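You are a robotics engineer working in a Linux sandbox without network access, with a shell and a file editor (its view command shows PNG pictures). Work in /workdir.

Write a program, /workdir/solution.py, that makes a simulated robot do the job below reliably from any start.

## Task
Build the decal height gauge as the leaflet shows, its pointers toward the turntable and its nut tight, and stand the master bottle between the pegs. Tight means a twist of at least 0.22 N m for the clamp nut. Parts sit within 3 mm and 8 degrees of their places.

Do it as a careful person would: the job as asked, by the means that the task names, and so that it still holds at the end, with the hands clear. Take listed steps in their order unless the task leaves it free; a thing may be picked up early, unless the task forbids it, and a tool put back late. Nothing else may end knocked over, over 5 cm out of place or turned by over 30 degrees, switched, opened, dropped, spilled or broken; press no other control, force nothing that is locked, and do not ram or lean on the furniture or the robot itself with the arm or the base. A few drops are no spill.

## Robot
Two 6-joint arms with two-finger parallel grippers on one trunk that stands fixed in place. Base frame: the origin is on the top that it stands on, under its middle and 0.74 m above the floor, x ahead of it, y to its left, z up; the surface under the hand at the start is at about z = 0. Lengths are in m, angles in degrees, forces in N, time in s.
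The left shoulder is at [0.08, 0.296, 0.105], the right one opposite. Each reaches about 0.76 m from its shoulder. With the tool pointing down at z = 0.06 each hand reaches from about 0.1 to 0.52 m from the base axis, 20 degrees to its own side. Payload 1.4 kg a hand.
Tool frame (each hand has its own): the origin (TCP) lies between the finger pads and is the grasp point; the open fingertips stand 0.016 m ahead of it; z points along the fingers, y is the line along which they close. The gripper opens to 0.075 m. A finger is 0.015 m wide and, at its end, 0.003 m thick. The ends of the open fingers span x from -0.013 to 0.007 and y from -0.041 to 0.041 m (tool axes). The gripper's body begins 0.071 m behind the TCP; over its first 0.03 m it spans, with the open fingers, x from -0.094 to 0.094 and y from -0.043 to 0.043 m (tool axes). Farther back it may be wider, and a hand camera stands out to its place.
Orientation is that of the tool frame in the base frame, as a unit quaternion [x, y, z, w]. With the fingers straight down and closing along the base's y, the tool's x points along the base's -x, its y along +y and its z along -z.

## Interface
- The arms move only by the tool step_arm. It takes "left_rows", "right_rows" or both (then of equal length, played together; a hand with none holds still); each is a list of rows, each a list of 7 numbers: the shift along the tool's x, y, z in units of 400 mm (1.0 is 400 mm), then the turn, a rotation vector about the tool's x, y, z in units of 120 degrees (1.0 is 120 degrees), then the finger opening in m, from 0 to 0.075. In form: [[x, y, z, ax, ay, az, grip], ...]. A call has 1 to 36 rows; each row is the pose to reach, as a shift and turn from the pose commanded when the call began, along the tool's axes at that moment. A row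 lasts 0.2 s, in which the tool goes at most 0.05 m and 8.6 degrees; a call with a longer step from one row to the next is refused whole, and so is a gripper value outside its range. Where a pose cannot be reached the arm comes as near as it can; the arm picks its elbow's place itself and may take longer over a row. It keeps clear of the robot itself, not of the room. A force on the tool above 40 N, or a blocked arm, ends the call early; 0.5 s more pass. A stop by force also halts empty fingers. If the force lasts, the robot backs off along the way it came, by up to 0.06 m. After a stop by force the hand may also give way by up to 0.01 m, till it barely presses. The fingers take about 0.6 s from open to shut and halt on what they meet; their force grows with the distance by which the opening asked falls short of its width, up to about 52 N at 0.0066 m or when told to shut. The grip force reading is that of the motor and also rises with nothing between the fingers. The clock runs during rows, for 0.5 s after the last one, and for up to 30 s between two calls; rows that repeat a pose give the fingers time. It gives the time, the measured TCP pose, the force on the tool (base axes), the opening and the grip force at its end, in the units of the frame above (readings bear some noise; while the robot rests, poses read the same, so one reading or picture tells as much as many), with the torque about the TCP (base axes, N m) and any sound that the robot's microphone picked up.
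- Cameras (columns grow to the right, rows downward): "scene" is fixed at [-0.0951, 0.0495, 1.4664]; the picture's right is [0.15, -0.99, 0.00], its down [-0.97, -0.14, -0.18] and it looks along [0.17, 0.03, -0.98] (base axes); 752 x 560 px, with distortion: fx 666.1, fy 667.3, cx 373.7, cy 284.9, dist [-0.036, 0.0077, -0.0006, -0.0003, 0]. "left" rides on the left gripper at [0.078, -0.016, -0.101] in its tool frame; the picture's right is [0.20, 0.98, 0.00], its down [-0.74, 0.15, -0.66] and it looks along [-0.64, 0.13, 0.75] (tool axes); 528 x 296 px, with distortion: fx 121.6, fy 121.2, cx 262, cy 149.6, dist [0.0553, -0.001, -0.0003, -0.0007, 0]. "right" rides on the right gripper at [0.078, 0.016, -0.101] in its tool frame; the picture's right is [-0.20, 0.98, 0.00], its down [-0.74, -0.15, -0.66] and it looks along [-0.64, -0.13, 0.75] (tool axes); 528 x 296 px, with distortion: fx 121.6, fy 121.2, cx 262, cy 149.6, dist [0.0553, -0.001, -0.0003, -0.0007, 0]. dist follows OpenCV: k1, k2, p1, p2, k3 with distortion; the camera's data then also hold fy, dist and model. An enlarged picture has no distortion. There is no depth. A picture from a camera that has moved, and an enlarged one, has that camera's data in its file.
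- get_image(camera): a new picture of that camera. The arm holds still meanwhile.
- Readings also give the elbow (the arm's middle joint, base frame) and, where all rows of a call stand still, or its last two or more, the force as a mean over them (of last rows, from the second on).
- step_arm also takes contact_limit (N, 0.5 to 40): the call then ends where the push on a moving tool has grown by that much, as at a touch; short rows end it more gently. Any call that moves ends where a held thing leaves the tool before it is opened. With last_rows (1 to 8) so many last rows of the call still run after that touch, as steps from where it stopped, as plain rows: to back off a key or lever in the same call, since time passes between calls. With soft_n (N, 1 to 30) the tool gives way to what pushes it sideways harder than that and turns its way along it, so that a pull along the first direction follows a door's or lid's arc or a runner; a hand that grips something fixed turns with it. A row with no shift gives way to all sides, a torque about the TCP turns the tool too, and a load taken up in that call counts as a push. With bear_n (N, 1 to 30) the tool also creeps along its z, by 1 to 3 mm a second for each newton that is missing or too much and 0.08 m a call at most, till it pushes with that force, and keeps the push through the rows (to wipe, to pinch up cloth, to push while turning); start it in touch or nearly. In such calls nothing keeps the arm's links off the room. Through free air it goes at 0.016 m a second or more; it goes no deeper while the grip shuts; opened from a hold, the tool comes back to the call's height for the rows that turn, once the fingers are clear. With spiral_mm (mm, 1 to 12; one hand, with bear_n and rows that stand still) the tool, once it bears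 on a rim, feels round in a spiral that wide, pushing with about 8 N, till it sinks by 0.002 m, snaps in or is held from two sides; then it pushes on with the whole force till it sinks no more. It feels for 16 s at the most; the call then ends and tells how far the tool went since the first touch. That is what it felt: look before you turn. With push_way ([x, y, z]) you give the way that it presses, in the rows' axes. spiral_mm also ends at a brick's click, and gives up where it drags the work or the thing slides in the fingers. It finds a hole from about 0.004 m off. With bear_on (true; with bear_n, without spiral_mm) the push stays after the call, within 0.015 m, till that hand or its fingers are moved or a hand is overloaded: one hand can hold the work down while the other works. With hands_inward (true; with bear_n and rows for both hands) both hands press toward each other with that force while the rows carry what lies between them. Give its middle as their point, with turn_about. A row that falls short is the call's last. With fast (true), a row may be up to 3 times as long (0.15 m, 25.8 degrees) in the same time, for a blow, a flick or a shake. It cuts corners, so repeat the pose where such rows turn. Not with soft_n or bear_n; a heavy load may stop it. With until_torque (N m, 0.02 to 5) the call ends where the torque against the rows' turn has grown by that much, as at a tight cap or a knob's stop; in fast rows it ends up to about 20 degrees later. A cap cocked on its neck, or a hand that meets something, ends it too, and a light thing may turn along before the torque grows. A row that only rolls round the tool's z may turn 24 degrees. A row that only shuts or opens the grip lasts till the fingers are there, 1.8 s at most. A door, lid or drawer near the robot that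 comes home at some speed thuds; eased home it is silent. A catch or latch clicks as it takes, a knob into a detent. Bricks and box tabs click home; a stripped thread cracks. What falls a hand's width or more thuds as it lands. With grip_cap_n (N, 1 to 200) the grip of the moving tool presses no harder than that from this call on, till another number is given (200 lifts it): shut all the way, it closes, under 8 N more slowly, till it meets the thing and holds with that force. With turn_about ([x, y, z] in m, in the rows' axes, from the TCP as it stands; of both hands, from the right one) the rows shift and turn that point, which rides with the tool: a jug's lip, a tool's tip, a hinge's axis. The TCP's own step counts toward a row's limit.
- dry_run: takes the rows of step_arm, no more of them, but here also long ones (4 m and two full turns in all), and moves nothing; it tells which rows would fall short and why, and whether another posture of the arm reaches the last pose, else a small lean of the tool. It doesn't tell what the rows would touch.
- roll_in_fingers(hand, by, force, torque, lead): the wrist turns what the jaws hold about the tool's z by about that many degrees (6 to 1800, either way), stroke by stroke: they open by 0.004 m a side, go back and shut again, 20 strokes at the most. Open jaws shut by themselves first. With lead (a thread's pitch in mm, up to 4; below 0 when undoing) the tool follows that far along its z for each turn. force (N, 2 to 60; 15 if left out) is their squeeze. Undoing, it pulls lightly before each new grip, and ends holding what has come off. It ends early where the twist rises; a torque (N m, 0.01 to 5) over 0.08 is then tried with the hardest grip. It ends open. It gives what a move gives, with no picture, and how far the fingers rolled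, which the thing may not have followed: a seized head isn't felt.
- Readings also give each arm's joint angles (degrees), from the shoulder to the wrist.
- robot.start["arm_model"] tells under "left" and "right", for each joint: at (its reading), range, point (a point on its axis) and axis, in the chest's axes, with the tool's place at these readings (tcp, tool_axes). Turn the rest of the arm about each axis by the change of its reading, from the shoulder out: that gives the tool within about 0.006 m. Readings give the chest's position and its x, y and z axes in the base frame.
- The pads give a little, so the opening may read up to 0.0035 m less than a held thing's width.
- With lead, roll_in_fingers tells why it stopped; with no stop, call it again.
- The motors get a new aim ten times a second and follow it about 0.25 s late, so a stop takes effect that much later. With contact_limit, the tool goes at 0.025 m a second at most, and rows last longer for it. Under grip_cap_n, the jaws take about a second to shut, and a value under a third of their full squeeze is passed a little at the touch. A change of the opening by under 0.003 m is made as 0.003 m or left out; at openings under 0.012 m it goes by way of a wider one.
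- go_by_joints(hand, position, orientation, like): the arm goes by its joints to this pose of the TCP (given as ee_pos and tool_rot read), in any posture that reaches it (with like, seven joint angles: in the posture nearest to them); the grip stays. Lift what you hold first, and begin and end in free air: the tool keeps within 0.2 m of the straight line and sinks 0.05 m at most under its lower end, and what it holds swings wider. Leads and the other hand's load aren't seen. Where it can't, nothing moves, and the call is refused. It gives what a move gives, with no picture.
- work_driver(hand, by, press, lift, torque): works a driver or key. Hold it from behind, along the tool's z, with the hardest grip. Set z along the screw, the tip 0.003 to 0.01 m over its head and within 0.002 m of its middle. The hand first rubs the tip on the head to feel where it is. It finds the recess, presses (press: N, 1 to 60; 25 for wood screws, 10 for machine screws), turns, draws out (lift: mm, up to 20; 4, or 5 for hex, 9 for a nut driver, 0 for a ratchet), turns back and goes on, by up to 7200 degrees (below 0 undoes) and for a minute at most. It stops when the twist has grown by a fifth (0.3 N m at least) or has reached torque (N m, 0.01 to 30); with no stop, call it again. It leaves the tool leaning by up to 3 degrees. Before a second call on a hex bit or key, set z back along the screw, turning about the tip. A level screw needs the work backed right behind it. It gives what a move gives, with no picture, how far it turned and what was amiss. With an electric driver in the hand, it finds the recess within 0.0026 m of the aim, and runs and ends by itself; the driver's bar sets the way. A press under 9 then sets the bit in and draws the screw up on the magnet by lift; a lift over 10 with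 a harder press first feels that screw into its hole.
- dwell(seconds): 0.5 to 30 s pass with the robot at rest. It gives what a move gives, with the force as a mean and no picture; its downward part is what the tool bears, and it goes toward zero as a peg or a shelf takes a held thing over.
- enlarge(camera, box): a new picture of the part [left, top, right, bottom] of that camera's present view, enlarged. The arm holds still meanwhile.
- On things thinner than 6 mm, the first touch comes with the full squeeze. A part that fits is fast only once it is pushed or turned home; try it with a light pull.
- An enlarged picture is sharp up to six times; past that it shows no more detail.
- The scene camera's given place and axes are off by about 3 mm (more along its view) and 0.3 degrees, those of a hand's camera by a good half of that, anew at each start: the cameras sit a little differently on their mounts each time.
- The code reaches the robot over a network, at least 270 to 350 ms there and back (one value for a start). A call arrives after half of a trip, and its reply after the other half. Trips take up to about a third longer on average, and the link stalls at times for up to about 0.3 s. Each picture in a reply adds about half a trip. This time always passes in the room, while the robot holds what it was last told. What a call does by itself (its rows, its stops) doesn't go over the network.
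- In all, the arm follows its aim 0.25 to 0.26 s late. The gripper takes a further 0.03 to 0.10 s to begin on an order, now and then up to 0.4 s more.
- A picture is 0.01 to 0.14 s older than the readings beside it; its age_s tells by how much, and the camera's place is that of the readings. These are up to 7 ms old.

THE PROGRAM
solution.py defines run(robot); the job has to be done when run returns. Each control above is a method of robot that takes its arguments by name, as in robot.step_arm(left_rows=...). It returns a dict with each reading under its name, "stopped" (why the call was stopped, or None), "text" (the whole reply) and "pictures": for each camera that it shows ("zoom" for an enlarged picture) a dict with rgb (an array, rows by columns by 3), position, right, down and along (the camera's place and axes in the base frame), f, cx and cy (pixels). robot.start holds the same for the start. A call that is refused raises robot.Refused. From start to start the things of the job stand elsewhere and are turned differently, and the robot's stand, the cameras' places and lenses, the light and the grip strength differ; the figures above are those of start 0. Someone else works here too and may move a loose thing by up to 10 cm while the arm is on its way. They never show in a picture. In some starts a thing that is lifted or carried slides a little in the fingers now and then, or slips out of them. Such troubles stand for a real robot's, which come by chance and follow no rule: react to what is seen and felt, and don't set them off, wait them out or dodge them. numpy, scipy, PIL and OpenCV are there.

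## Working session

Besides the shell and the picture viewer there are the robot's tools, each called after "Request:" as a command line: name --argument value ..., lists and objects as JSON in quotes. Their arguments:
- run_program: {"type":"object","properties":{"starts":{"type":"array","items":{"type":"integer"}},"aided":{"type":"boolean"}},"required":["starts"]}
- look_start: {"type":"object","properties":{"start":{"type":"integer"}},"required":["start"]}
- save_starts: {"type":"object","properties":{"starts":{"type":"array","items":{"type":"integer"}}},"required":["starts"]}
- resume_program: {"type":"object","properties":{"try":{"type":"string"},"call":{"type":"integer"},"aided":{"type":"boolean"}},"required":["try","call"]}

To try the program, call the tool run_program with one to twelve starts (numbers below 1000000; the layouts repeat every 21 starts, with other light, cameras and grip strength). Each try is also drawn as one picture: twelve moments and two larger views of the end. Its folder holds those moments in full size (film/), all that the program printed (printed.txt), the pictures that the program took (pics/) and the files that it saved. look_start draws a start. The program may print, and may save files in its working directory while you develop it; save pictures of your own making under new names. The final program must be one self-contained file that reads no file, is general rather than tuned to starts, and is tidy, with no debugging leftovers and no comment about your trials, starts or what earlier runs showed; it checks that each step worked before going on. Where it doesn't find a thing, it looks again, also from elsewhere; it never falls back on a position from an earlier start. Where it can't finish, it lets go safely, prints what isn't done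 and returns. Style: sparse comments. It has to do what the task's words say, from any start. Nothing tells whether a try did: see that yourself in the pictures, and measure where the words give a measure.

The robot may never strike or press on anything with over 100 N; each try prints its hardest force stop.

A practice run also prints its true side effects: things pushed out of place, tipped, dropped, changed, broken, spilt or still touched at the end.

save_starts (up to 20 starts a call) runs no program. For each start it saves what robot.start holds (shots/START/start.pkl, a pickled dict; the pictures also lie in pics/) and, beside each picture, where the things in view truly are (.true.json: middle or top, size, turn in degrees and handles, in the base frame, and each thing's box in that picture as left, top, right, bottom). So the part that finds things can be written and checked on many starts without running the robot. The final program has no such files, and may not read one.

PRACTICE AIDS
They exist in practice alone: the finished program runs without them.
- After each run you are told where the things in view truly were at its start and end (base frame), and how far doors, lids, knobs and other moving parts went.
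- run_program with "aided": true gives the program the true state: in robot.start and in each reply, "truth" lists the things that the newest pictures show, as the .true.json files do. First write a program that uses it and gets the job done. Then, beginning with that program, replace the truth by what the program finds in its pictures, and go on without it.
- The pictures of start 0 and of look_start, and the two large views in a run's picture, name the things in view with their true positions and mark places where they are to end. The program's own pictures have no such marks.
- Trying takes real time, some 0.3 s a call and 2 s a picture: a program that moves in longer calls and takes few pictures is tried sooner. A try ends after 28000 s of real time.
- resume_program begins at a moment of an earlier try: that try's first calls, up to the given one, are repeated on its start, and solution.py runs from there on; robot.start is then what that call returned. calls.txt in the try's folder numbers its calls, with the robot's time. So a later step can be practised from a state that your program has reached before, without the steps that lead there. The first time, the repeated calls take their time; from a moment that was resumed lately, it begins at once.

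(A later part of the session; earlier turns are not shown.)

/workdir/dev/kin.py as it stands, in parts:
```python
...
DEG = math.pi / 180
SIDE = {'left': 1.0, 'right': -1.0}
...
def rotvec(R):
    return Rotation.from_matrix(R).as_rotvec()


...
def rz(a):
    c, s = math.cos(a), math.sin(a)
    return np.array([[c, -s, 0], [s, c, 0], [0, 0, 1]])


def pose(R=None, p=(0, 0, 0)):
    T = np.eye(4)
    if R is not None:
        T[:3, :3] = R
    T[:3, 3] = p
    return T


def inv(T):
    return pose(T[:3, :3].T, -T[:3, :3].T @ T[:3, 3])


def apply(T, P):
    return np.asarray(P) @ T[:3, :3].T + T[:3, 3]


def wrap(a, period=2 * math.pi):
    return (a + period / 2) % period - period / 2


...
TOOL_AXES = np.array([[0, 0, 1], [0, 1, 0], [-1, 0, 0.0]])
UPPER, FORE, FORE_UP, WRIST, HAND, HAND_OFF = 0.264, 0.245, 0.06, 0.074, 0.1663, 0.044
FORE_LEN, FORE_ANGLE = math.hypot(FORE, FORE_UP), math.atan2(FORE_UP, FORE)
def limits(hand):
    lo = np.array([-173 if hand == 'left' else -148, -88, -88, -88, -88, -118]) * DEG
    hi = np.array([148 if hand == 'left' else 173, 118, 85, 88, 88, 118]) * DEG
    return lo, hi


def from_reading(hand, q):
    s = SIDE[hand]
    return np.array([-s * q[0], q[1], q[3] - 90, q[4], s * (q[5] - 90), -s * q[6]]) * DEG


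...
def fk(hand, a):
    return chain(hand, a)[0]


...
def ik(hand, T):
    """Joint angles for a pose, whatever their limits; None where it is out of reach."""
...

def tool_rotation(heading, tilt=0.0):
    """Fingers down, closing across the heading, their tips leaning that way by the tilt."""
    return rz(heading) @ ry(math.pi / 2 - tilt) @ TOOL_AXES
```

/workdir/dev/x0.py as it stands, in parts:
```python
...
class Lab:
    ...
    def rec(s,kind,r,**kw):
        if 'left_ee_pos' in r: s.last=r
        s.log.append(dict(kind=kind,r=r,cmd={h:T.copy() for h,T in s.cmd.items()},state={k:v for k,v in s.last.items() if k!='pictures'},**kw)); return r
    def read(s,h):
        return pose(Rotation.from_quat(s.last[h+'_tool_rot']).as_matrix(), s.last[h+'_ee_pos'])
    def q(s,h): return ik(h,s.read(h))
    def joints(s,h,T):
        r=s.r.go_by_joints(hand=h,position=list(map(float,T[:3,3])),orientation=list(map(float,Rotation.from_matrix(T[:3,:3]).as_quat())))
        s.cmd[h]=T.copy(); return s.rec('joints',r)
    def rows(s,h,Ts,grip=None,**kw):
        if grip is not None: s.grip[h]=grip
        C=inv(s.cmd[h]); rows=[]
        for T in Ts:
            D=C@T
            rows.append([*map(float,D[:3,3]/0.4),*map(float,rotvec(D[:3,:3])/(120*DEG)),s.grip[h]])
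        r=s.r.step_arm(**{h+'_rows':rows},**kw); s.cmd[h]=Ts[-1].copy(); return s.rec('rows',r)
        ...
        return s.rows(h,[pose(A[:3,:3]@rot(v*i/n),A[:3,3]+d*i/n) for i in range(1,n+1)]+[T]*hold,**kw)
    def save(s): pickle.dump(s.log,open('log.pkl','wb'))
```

View /workdir/runs/004_start0/film.png

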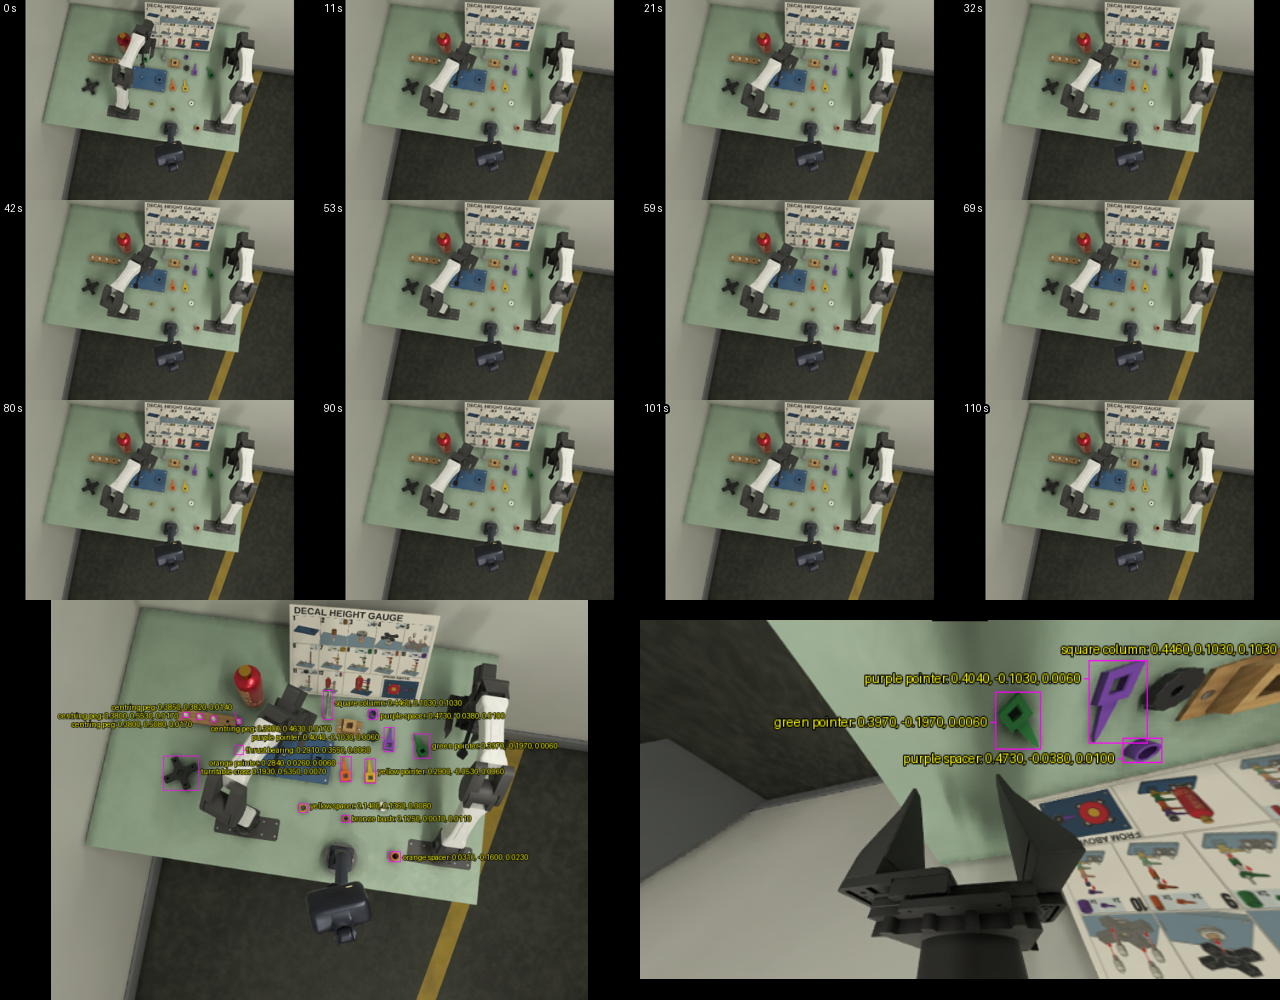

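```bash
cd /workdir; python3 -c "
import cv2,numpy as np
a=[cv2.imread('runs/004_start0/pics/'+n+'.png') for n in ['118_left','119_zoom','120_zoom','000_left']]
cv2.imwrite('/tmp/v.png',np.vstack([np.hstack(a[:2]),np.hstack(a[2:])]))"; cat runs/004_start0/pics/11[89]*.json runs/004_start0/pics/120*.json
```

```text
{"position": [0.2263, 0.2249, 0.1756], "right": [0.1011, 0.9924, -0.0703], "down": [0.5287, 0.0063, 0.8488], "along": [0.8427, -0.123, -0.5241], "f": 121.6, "cx": 262.0, "cy": 149.6, "fy": 121.2, "dist": [0.0553, -0.001, -0.0003, -0.0007, 0], "model": "radial", "age_s": 0.021}{"position": [0.2263, 0.2249, 0.1756], "right": [0.1011, 0.9924, -0.0703], "down": [0.5287, 0.0063, 0.8487], "along": [0.8427, -0.123, -0.5241], "f": 375.8, "cx": 257.9, "cy": 384.2, "age_s": 0.03}{"position": [0.2263, 0.2249, 0.1756], "right": [0.101, 0.9924, -0.0703], "down": [0.5287, 0.0063, 0.8487], "along": [0.8427, -0.1229, -0.5241], "f": 216.7, "cx": 260.4, "cy": 249.0, "age_s": 0.03}
```

View /tmp/v.png

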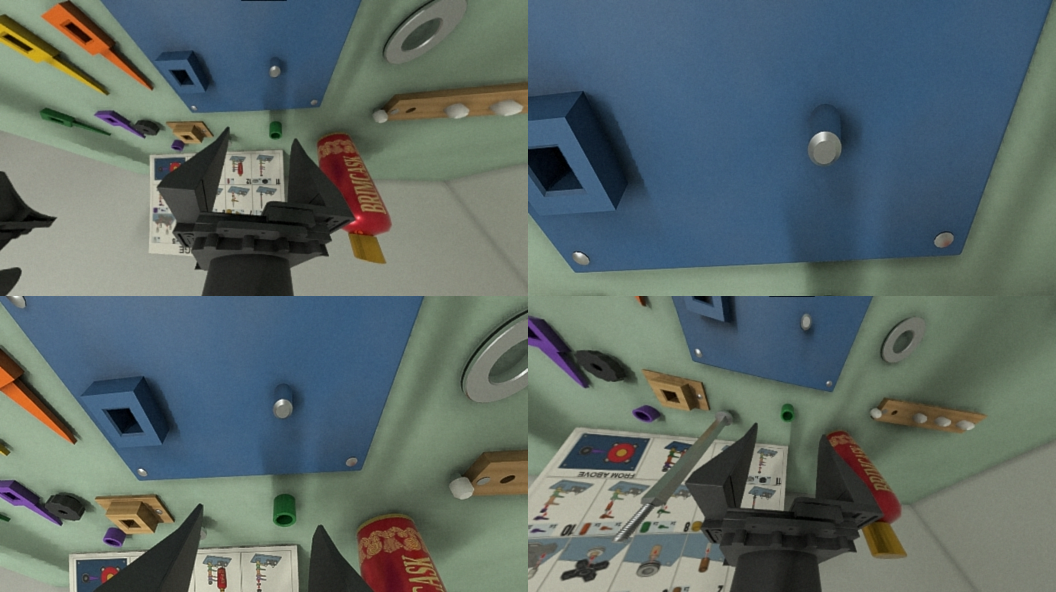

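```bash
cd /workdir; cat >> dev/x0.py <<'EOF'
def proj_raw(c,P):
    X=(np.atleast_2d(P)-c['position'])@np.array([c['right'],c['down'],c['along']]).T
    x=X[:,:2]/X[:,2:]
    if 'dist' in c:
        k=c['dist']; r2=(x**2).sum(1,keepdims=True); x=x*(1+k[0]*r2+k[1]*r2**2)
    return x*[c['f'],c.get('fy',c['f'])]+[c['cx'],c['cy']]
def zoom_at(L,cam,c,P,z=6):
    u,v=proj_raw(c,np.array(P,float))[0]; H,W=c['rgb'].shape[:2]
    w,h=W/z/2,H/z/2
    u=min(max(u,w),W-w); v=min(max(v,h),H-h)
    return L.rec('img',L.r.enlarge(camera=cam,box=[u-w,v-h,u+w,v+h]),cam=cam)
EOF
cat > dev/e2.py <<'EOF'
def run(robot):
    L=Lab(robot)
    for h in ['left','right']:
        L.cmd[h]=L.read(h)
        a0=L.q(h); a1=np.array([0,-45,-20,60,0,0])*DEG
        L.rows(h,[fk(h,a0+(a1-a0)*i/20) for i in range(1,21)])
        print(L.q(h)/DEG)
    c=L.rec('img',robot.get_image(camera='scene'),cam='scene')['pictures']['scene']
    if c['position'][2]>1:
        pts=[(0.33,0.13,0),(0.33,0.27,0),(0.22,0.13,0),(0.22,0.27,0),(0.13,0.58,0),(0.37,0.5,0),(0.43,0.0,0),(0.3,-0.02,0),(0.47,0.35,0.1),(0.1,0.16,0)]
        pts=[(0.34,-0.01,0),(0.38,-0.03,0),(0.35,0.1,0),(0.15,-0.13,0),(0.09,0.08,0),(0.56,0.05,0),(0.55,-0.15,0.08),(0.36,0.22,0.1)] if c['position'][0]>0.2 else pts
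    else:
        pts=[(0.12,-0.38,0.05),(0.12,-0.38,0.16),(0.25,-0.41,0),(0.4,-0.42,0),(0.3,-0.2,0),(0.3,-0.1,0),(0.15,-0.12,0),(0.38,0.14,0),(0.47,-0.08,0.06),(0.47,-0.08,0.17)]
    for p in pts: zoom_at(L,'scene',c,p)
    L.save()
EOF
cat dev/kin.py dev/x0.py dev/e2.py > solution.py
```

```text
(no output)
```

Request:
run_program --starts '[9,11]'

```text
start 9: the program ran to its end; ended at 15 s after 13 calls; force stops 0; side effects: none; picture: runs/005_start9/film.png
truly, at the start (base frame, m): bronze bush middle [0.196, 0.597, 0.011], turned 132.0 degrees; turntable cross middle [0.099, 0.588, 0.007], turned -172.0 degrees; centring peg middle [0.291, 0.612, 0.014], turned -37.0 degrees; centring peg middle [0.38, 0.558, 0.017], turned -90.0 degrees; centring peg middle [0.38, 0.513, 0.017], turned -90.0 degrees; centring peg middle [0.38, 0.468, 0.017], turned -90.0 degrees; square column middle [0.38, 0.124, 0.103], turned -106.0 degrees; yellow spacer middle [0.2, -0.113, 0.008], turned 29.0 degrees; yellow pointer middle [0.345, -0.008, 0.006], turned 169.0 degrees; green spacer middle [0.139, 0.2, 0.014], turned -125.0 degrees; green pointer middle [0.45, -0.093, 0.006], turned 179.0 degrees; orange spacer middle [0.208, 0.024, 0.023], turned -108.0 degrees; orange pointer middle [0.293, 0.058, 0.006], turned 164.0 degrees; purple spacer middle [0.318, -0.166, 0.01], turned -139.0 degrees; purple pointer middle [0.287, -0.081, 0.006], turned -168.0 degrees; thick washer middle [0.047, 0.152, 0.005], turned 45.0 degrees
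truly, at the end (base frame, m): bronze bush middle [0.196, 0.597, 0.011], turned 132.0 degrees; thrust bearing middle [0.592, 0.352, 0.006], turned 83.0 degrees; turntable cross middle [0.099, 0.588, 0.007], turned -172.0 degrees; centring peg middle [0.291, 0.612, 0.014], turned -37.0 degrees; centring peg middle [0.38, 0.558, 0.017], turned -90.0 degrees; centring peg middle [0.38, 0.513, 0.017], turned -90.0 degrees; centring peg middle [0.38, 0.468, 0.017], turned -90.0 degrees; square column middle [0.38, 0.124, 0.103], turned -106.0 degrees; yellow spacer middle [0.2, -0.113, 0.008], turned 29.0 degrees; yellow pointer middle [0.345, -0.008, 0.006], turned 169.0 degrees; green spacer middle [0.139, 0.2, 0.014], turned -125.0 degrees; green pointer middle [0.45, -0.093, 0.006], turned 179.0 degrees; orange spacer middle [0.208, 0.024, 0.023], turned -108.0 degrees; orange pointer middle [0.293, 0.058, 0.006], turned 164.0 degrees; purple spacer middle [0.318, -0.166, 0.01], turned -139.0 degrees; purple pointer middle [0.287, -0.081, 0.006], turned -168.0 degrees
[-177.51631683  -17.80415334  -14.7255726   215.68981916    1.4985564
  179.56578058]
[-178.38398728  -17.92269712  -14.43962806  216.01275369    0.40528774
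 -179.82111877]

start 11: the program ran to its end; ended at 16 s after 13 calls; force stops 0; side effects: none; picture: runs/005_start11/film.png
truly, at the start (base frame, m): bronze bush middle [0.043, -0.06, 0.011], turned 3.0 degrees; thrust bearing middle [0.297, 0.197, 0.006], turned 4.0 degrees; turntable cross middle [0.152, -0.125, 0.007], turned -175.0 degrees; centring peg middle [0.38, 0.203, 0.017], turned -90.0 degrees; centring peg middle [0.38, 0.158, 0.017], turned -90.0 degrees; centring peg middle [0.38, 0.113, 0.017], turned -90.0 degrees; centring peg middle [0.38, 0.068, 0.017], turned -90.0 degrees; square column middle [0.12, -0.375, 0.103], turned 174.0 degrees; yellow spacer middle [0.12, -0.567, 0.008], turned -24.0 degrees; yellow pointer middle [0.249, -0.413, 0.006], turned -164.0 degrees; green spacer middle [0.227, -0.65, 0.014], turned -105.0 degrees; green pointer middle [0.244, -0.566, 0.006], turned -168.0 degrees; orange spacer middle [0.311, -0.298, 0.023], turned -162.0 degrees; orange pointer middle [0.325, -0.345, 0.006], turned -180.0 degrees; purple spacer middle [0.437, -0.592, 0.01], turned -3.0 degrees; purple pointer middle [0.35, -0.497, 0.006], turned -167.0 degrees
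truly, at the end (base frame, m): bronze bush middle [0.043, -0.06, 0.011], turned 3.0 degrees; thrust bearing middle [0.297, 0.197, 0.006], turned 4.0 degrees; turntable cross middle [0.152, -0.125, 0.007], turned -175.0 degrees; centring peg middle [0.38, 0.203, 0.017], turned -90.0 degrees; centring peg middle [0.38, 0.158, 0.017], turned -90.0 degrees; centring peg middle [0.38, 0.113, 0.017], turned -90.0 degrees; centring peg middle [0.38, 0.068, 0.017], turned -90.0 degrees; square column middle [0.12, -0.375, 0.103], turned 174.0 degrees; yellow spacer middle [0.12, -0.567, 0.008], turned -24.0 degrees; yellow pointer middle [0.249, -0.413, 0.006], turned -164.0 degrees; green spacer middle [0.227, -0.65, 0.014], turned -105.0 degrees; green pointer middle [0.244, -0.566, 0.006], turned -168.0 degrees; orange spacer middle [0.311, -0.298, 0.023], turned -162.0 degrees; orange pointer middle [0.325, -0.345, 0.006], turned -180.0 degrees; purple spacer middle [0.437, -0.592, 0.01], turned -3.0 degrees; purple pointer middle [0.35, -0.497, 0.006], turned -167.0 degrees
[179.04710164 -17.44530769 -15.69460571 216.38273908  -0.47927296
 179.5542978 ]
[ 178.65490638  -17.36420144  -14.91641839  216.08902782   -0.83991755
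 -179.44077348]
```

```bash
cd /workdir; ls runs; ls -l --time-style=full-iso runs/*start9/ runs/*start11/ | cut -c24-100; ls runs/*start9/pics | grep png
```

```text
002_start0
004_start0
005_start11
005_start9


t      227 1970-01-01 00:00:00.000000000 +0000 calls.txt
t     4096 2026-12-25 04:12:52.527580289 +0000 film
t   799271 1970-01-01 00:00:00.000000000 +0000 film.png
t 13934886 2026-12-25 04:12:47.263580067 +0000 log.pkl
t     4096 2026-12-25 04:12:47.237935729 +0000 pics
t      168 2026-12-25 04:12:34.935406329 +0000 printed.txt
t     6432 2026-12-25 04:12:29.321149864 +0000 solution.py



t      226 1970-01-01 00:00:00.000000000 +0000 calls.txt
t     4096 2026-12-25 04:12:51.507580246 +0000 film
t   789742 1970-01-01 00:00:00.000000000 +0000 film.png
t 13934900 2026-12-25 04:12:46.323580028 +0000 log.pkl
t     4096 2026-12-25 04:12:46.278265102 +0000 pics
t      173 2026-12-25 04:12:34.746421814 +0000 printed.txt
t     6432 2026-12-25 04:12:28.868572460 +0000 solution.py
000_left.png
000_right.png
000_scene.png
004_scene.png
005_zoom.png
006_zoom.png
007_zoom.png
008_zoom.png
009_zoom.png
010_zoom.png
011_zoom.png
012_zoom.png
013_zoom.png
014_zoom.png
```

```bash
cd /workdir; cat > dev/mont.py <<'EOF'
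import sys,cv2,numpy as np
def mont(ims,cols,out='/tmp/v.png',scale=1.0):
    ims=[cv2.imread(i) if isinstance(i,str) else i for i in ims]
    h=max(i.shape[0] for i in ims); w=max(i.shape[1] for i in ims)
    rows=(len(ims)+cols-1)//cols
    M=np.zeros((rows*h,cols*w,3),np.uint8)
    for k,i in enumerate(ims): M[k//cols*h:k//cols*h+i.shape[0],k%cols*w:k%cols*w+i.shape[1]]=i
    if scale!=1: M=cv2.resize(M,None,fx=scale,fy=scale,interpolation=cv2.INTER_AREA if scale<1 else cv2.INTER_CUBIC)
    cv2.imwrite(out,M)
if __name__=='__main__':
    mont(sys.argv[3:],int(sys.argv[1]),scale=float(sys.argv[2]))
EOF
python3 dev/mont.py 2 1 runs/005_start11/pics/{004_scene,005_zoom,006_zoom,007_zoom,008_zoom,009_zoom}.png
```

```text
(no output)
```

View /tmp/v.png

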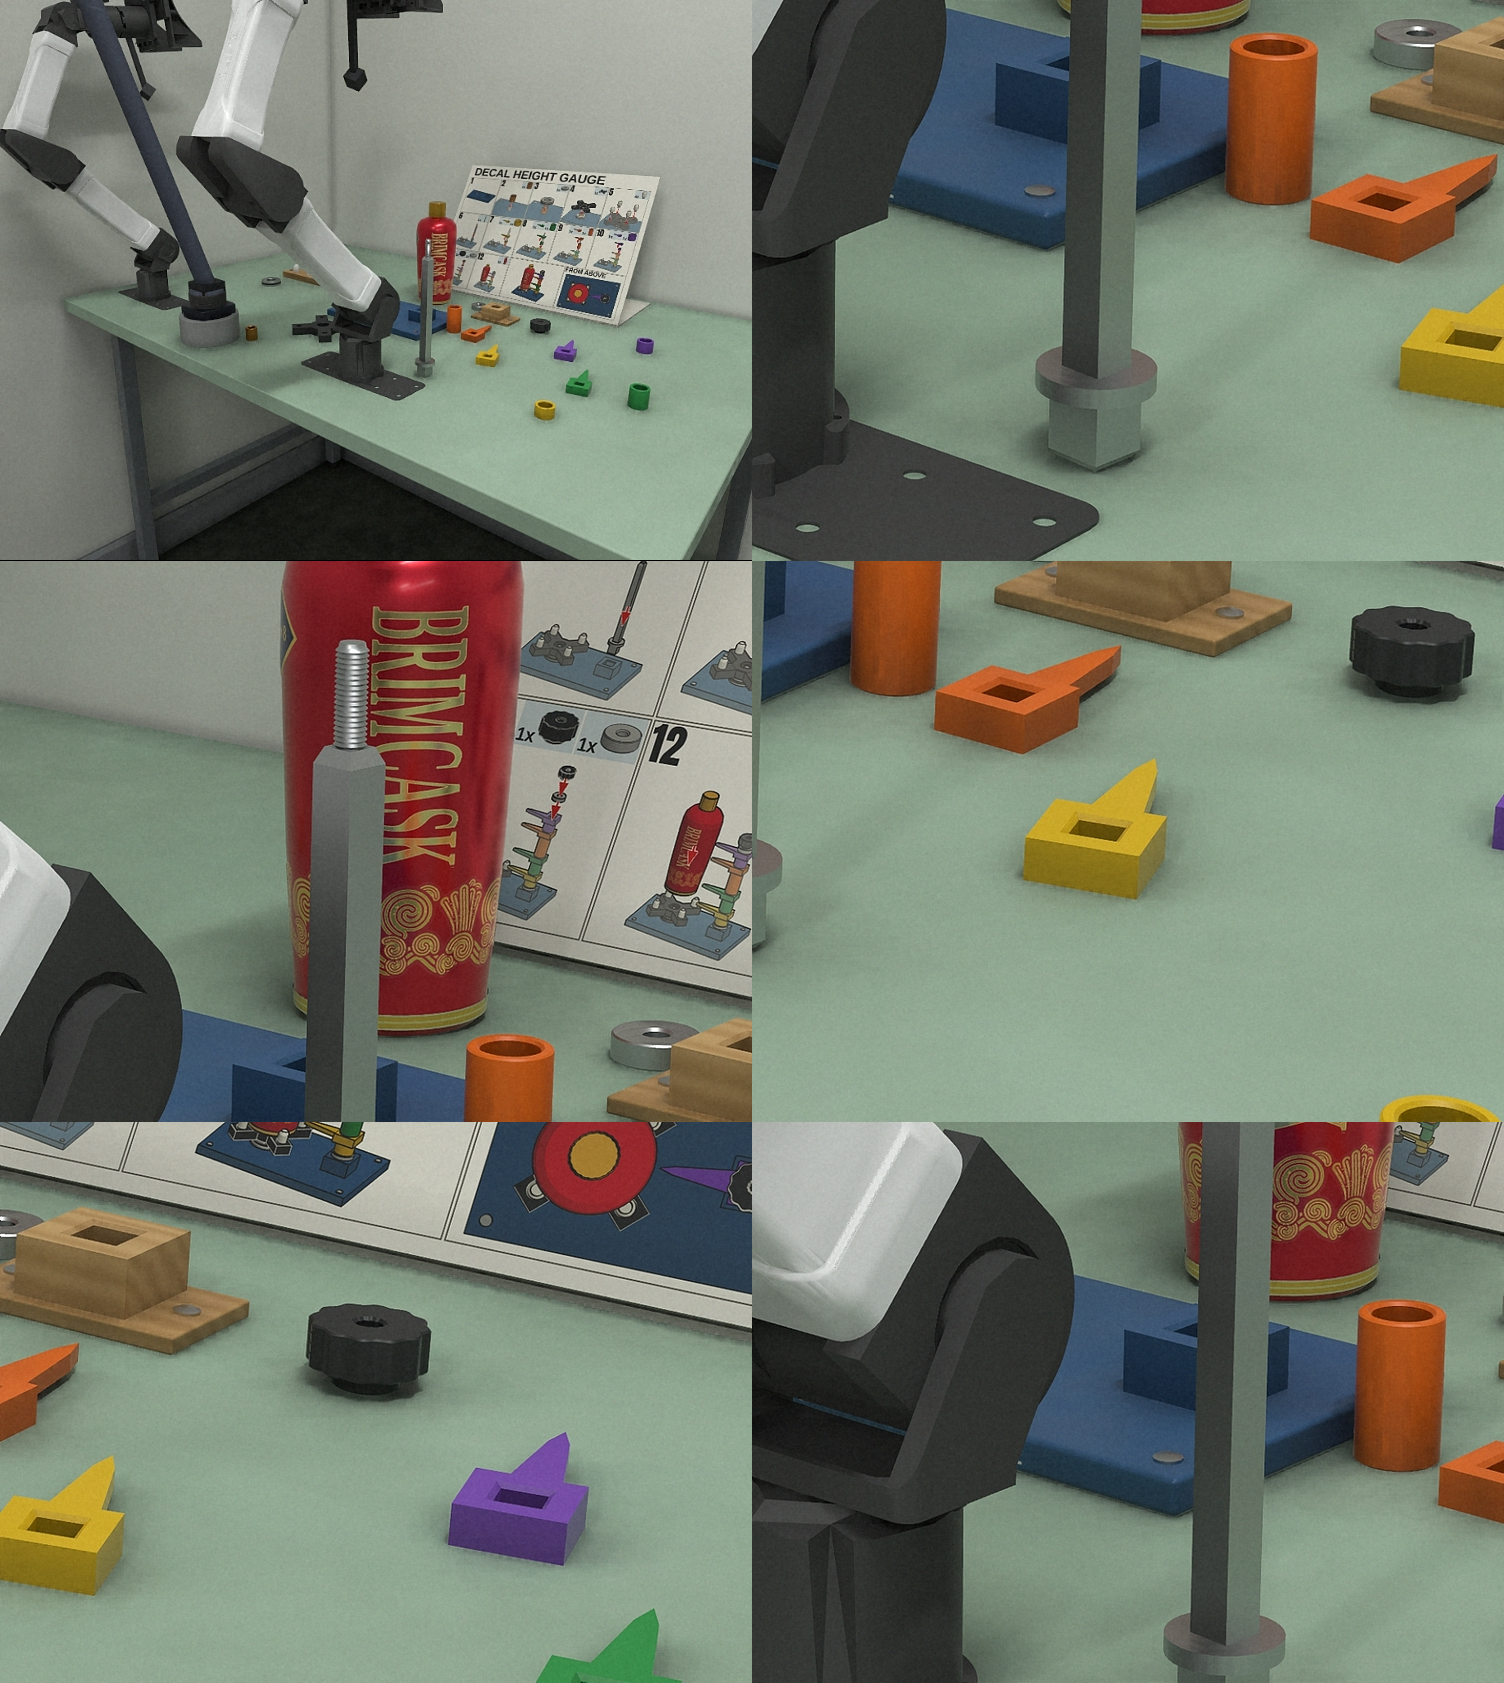

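```bash
cd /workdir; python3 dev/mont.py 2 1 runs/005_start9/pics/{005_zoom,006_zoom,009_zoom,010_zoom,011_zoom,013_zoom}.png
```

```text
(no output)
```

View /tmp/v.png

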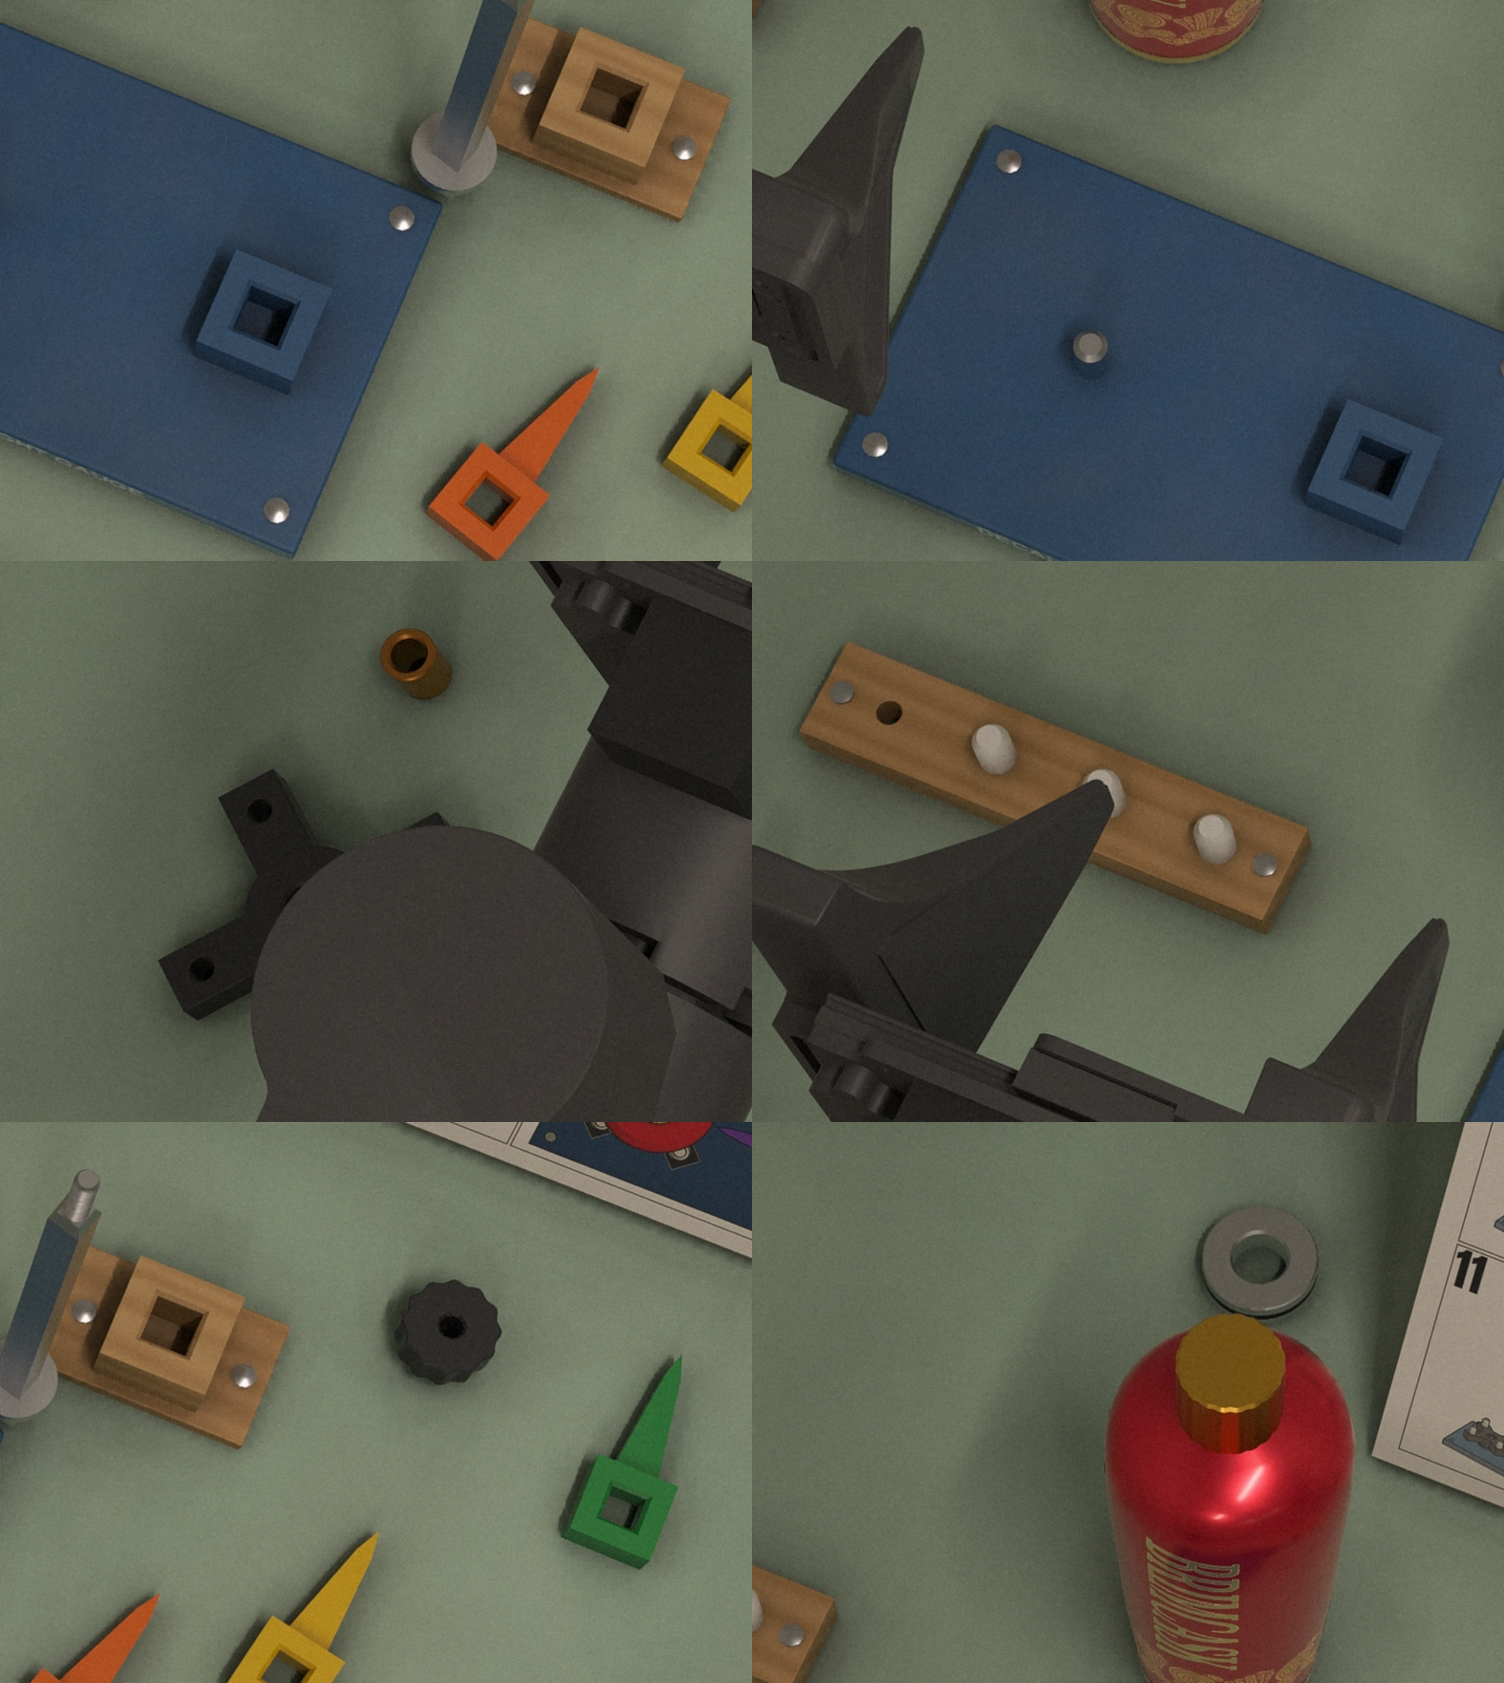

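```bash
cd /workdir; cat > dev/meas.py <<'EOF'
import json,numpy as np,cv2
np.set_printoptions(precision=1,suppress=True,linewidth=150)
def cam(n):
    c=json.load(open(n+'.json')); c['R']=np.array([c['right'],c['down'],c['along']]).T; c['p']=np.array(c['position']); c['im']=cv2.imread(n+'.png'); return c
def ray(c,u,v): return c['R']@[(u-c['cx'])/c['f'],(v-c['cy'])/c['f'],1]
def onz(c,u,v,z):
    d=ray(c,u,v); return (c['p']+d*(z/1000-c['p'][2])/d[2])*1000
def height(c,u,v,xy):
    d=ray(c,u,v); t=(np.array(xy[:2])/1000-c['p'][:2])@d[:2]/(d[:2]@d[:2]); return (c['p']+d*t)[2]*1000
def ortho(c,P,half=30,s=8,yaw=0,side=False):
    n=int(2*half*s); g=(np.arange(n)+0.5)/s-half
    U,V=np.meshgrid(g,-g); P=np.array(P,float)
    if side:
        d=P[:2]/1000-c['p'][:2]; d/=np.linalg.norm(d); e1=np.array([d[1],-d[0],0]); e2=np.array([0,0,1.])
    else:
        y=np.radians(yaw); e1=np.array([np.cos(y),np.sin(y),0]); e2=np.array([-np.sin(y),np.cos(y),0])
    X=((P+U[...,None]*e1+V[...,None]*e2)/1000-c['p'])@c['R']
    im=cv2.remap(c['im'],(X[...,0]/X[...,2]*c['f']+c['cx']).astype('f4'),(X[...,1]/X[...,2]*c['f']+c['cy']).astype('f4'),cv2.INTER_CUBIC)
    im=(255*(im/255.)**0.6).astype('u1')
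    for k in range(-int(half)//5*5,int(half)+1,5):
        for j in range(-int(half)//5*5,int(half)+1,5):
            cv2.circle(im,(int((k+half)*s),int((half-j)*s)),1+(k==0 or j==0),(255,255,0),-1)
    return im
EOF
cat > /tmp/a.py <<'EOF'
import sys; sys.path.insert(0,'dev')
from meas import *
c=cam('runs/005_start9/pics/005_zoom'); c2=cam('runs/005_start9/pics/006_zoom')
print('plate',onz(c,442,206,10),onz(c,295,552,10),onz(c2,993-752,126,10),onz(c2,835-752,461,10))
print('screws',onz(c,402,218,11),onz(c,276,511,11),onz(c2,1009-752,161,11),onz(c2,875-752,445,11))
print('sock',[onz(c,*p,26) for p in [(237,251),(332,290),(291,381),(196,343)]])
print('sockhole',[onz(c,*p,26) for p in [(250,282),(301,302),(279,351),(228,331)]])
print('spindle',onz(c2,1090-752,346,30),onz(c2,1090-752,362,10))
print('holder',[onz(c,*p,26) for p in [(578,29),(684,68),(644,166),(540,127)]],onz(c,729,96,5),onz(c,682,217,5))
print('pointer',[onz(c,*p,12) for p in [(485,442),(549,492),(496,556),(429,508),(598,368),(500,455),(538,481)]])
c3=cam('runs/005_start9/pics/010_zoom')
print('rack',[onz(c3,p[0]-752,p[1]-561,12) for p in [(849,642),(1308,828),(1266,922),(801,730),(889,712)]])
d=cam('runs/005_start11/pics/005_zoom'); d2=cam('runs/005_start11/pics/006_zoom')
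foot=onz(d,1095-752,455,0); print(foot)
print('col',[height(d,u-752,v,foot) for u,v in [(1096,367),(1096,386)]],[height(d2,u,v-561,foot) for u,v in [(353,643),(350,746),(348,764)]])
p=onz(d,1048-752,249,0);print('plate',p,height(d,1048-752,222,p))
p=onz(d,996-752,112,10);print('sock',p,height(d,996-752,65,p))
e=cam('runs/005_start11/pics/008_zoom'); p=onz(e,368,1385-1122,0); print('nut',p,[height(e,368,v-1122,p) for v in (1323,1364)])
p=onz(e,174,1352-1122,0);print('holder',height(e,174,1338-1122,p)); p=onz(e,125,1320-1122,5);print(height(e,125,1260-1122,p))
EOF
python3 /tmp/a.py; python3 dev/mont.py 2 1 runs/005_start11/pics/{011_zoom,012_zoom,013_zoom,014_zoom}.png
```

```text
plate [361.9 118.5  10. ] [224.7 118.   10. ] [361.3 337.   10. ] [224.1 336.2  10. ]
screws [351.7 129.8  11. ] [235.3 129.7  11. ] [351. 326.  11.] [234.9 325.5  11. ]
sock [array([312.3, 177.8,  26. ]), array([312.5, 141.9,  26. ]), array([276.4, 142.4,  26. ]), array([275.8, 177.9,  26. ])]
sockhole [array([303.7, 169.2,  26. ]), array([304.1, 150.1,  26. ]), array([284.7, 150.3,  26. ]), array([284.3, 169.4,  26. ])]
spindle [293.2 268.   30. ] [293.6 268.6  10. ]
holder [array([436.9,  98.7,  26. ]), array([438.3,  58.9,  26. ]), array([398.6,  58.7,  26. ]), array([397.3,  97.6,  26. ])] [443.7  39.4   5. ] [394.3  38.5   5. ]
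pointer [array([287.1,  72.3,  12. ]), array([279.4,  45.2,  12. ]), array([250.9,  53.7,  12. ]), array([257.4,  81.3,  12. ]), array([327.9,  45.9,  12. ]), array([284.9,  65.8,  12. ]), array([281.5,  50.2,  12. ])]
rack [array([396.5, 626.6,  12. ]), array([397.2, 437.8,  12. ]), array([357.4, 436.1,  12. ]), array([357.5, 626.6,  12. ]), array([377., 600.,  12.])]
[ 122.6 -369.7    0. ]
col [np.float64(23.519761850381848), np.float64(18.471379966091884)] [np.float64(205.5153258883025), np.float64(180.89949505858434), np.float64(176.55096629302986)]
plate [ 229.8 -272.9    0. ] 8.244854453656082
sock [ 293.7 -203.3   10. ] 25.388574277051823
nut [ 412.  -412.1    0. ] [np.float64(19.614179406659716), np.float64(6.663114203870391)]
holder 4.563648415549348
24.704292586987197
```

View /tmp/v.png

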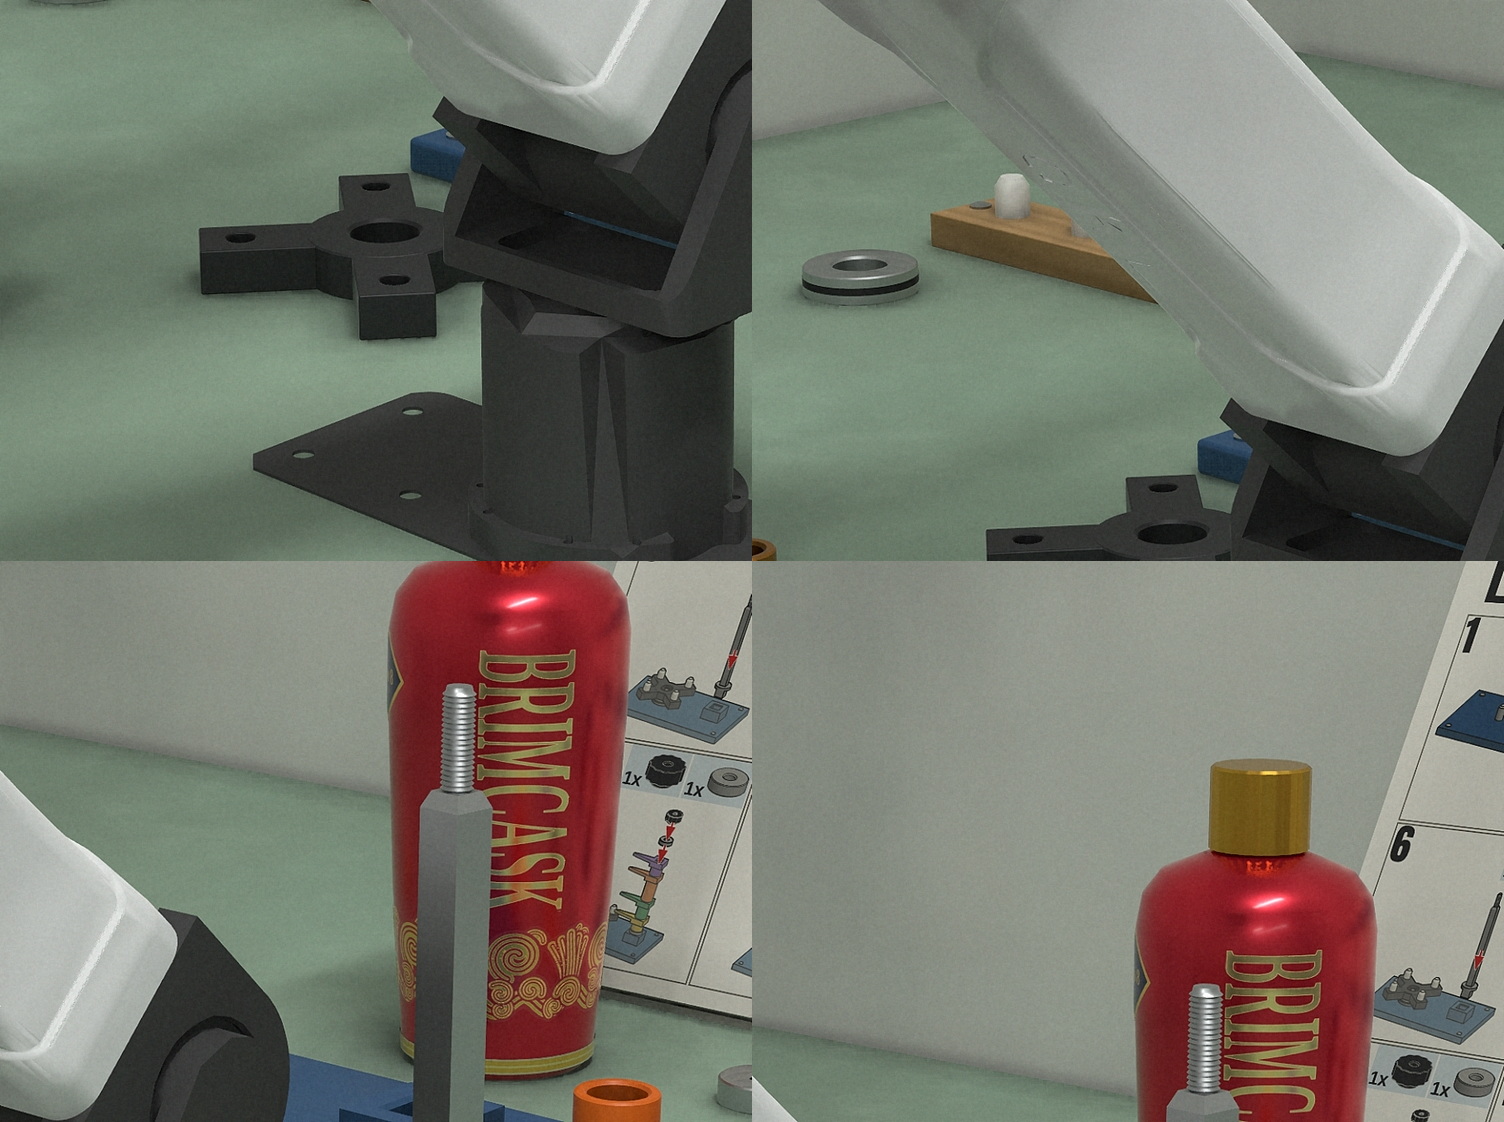

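```bash
cd /workdir; python3 - <<'EOF'
import re
s=open('dev/kin.py').read()
old=s[s.index('def ik('):s.index('def tool_rotation')]
new='''def ik(hand, T, near=None):
    """Joint angles for a pose, whatever their limits; None where it is out of reach."""
    R = T[:3, :3]
    w = T[:3, 3] - HAND * R[:, 2] - HAND_OFF * R[:, 0] - [0.06, 0.3 * SIDE[hand], 0.105]
    a0, out = math.atan2(w[1], w[0]), math.hypot(w[0], w[1])
    if near is not None and abs(wrap(a0 - near[0])) > math.pi / 2:
        a0, out = wrap(a0 + math.pi), -out
    M = rz(-a0) @ R @ TOOL_AXES.T
    a4 = math.asin(max(-1, min(1, M[1, 0])))
    pitch = wrap(math.atan2(-M[2, 0], M[0, 0]) - math.pi / 4) + math.pi / 4
    a5 = math.atan2(-M[1, 2], M[1, 1])
    r = out - 0.02 - WRIST * math.cos(pitch)
    z = w[2] + WRIST * math.sin(pitch)
    d = math.hypot(r, z)
    if not 0.05 < d < UPPER + FORE_LEN:
        return None
    a1 = math.atan2(r, z) - math.acos((UPPER ** 2 + d * d - FORE_LEN ** 2) / (2 * UPPER * d))
    a12 = FORE_ANGLE - math.atan2(z - UPPER * math.cos(a1), r - UPPER * math.sin(a1))
    return np.array([a0, a1, a12 - a1, pitch - a12, a4, a5])


'''
open('dev/kin.py','w').write(s.replace(old,new))
s=open('dev/x0.py').read()
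s=s.replace("return ik(h,s.read(h))","return ik(h,s.read(h),from_reading(h,s.last[h+'_joint angles']))")
s=s.replace("    def save(s)","""    def jmove(s,h,a1,hold=0,**kw):
        a0=ik(h,s.cmd[h],s.q(h)); n=1
        while True:
            Ts=[fk(h,a0+(a1-a0)*i/n) for i in range(n+1)]
            if all(np.linalg.norm(A[:3,3]-B[:3,3])<0.04 and np.linalg.norm(rotvec(A[:3,:3].T@B[:3,:3]))<8*DEG for A,B in zip(Ts,Ts[1:])): break
            n+=1
        return s.rows(h,Ts[1:]+[Ts[-1]]*hold,**kw)
    def save(s)""")
open('dev/x0.py','w').write(s)
EOF
cat > dev/e3.py <<'EOF'
def run(robot):
    L=Lab(robot); h='left'; rng=np.random.default_rng(1)
    L.joints(h,pose(tool_rotation(-0.3,0.3),[0.30,0.24,0.15]))
    lo,hi=limits(h); n=0
    c=L.rec('img',robot.get_image(camera=h),cam=h)['pictures'][h]
    Tc=inv(L.read(h))@pose(np.array([c['right'],c['down'],c['along']]).T,c['position'])
    while n<36:
        p=rng.uniform([0.24,0.14,0.07],[0.34,0.30,0.24])
        T=pose(tool_rotation(rng.uniform(-110,80)*DEG,rng.uniform(0,35)*DEG),p)
        a=ik(h,T)
        if a is None or (a<lo+0.05).any() or (a>hi-0.05).any(): continue
        C=T@Tc; X=apply(inv(C),[0.31,0.2,0.01])
        if X[2]<0 or not -1.15<X[1]/X[2]<-0.15 or abs(X[0]/X[2])>0.8: continue
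        n+=1
        L.jmove(h,a,hold=1)
        C=L.read(h)@Tc
        c.update(position=C[:3,3],right=C[:3,0],down=C[:3,1],along=C[:3,2])
        zoom_at(L,h,dict(c),[0.31,0.2,0.01],1.8)
    L.jmove(h,ik(h,pose(tool_rotation(-0.3,0.3),[0.33,0.24,0.12])))
    a0=ik(h,L.cmd[h]); 
    for i in range(90):
        sc=[0.3,0.6,1.2][i%3]
        a=a0+rng.normal(0,sc,6)*DEG
        L.rows(h,[fk(h,a)]*(1+2*(i%2)))
    L.save()
EOF
cat dev/kin.py dev/x0.py dev/e3.py > solution.py
```

```text
(no output)
```

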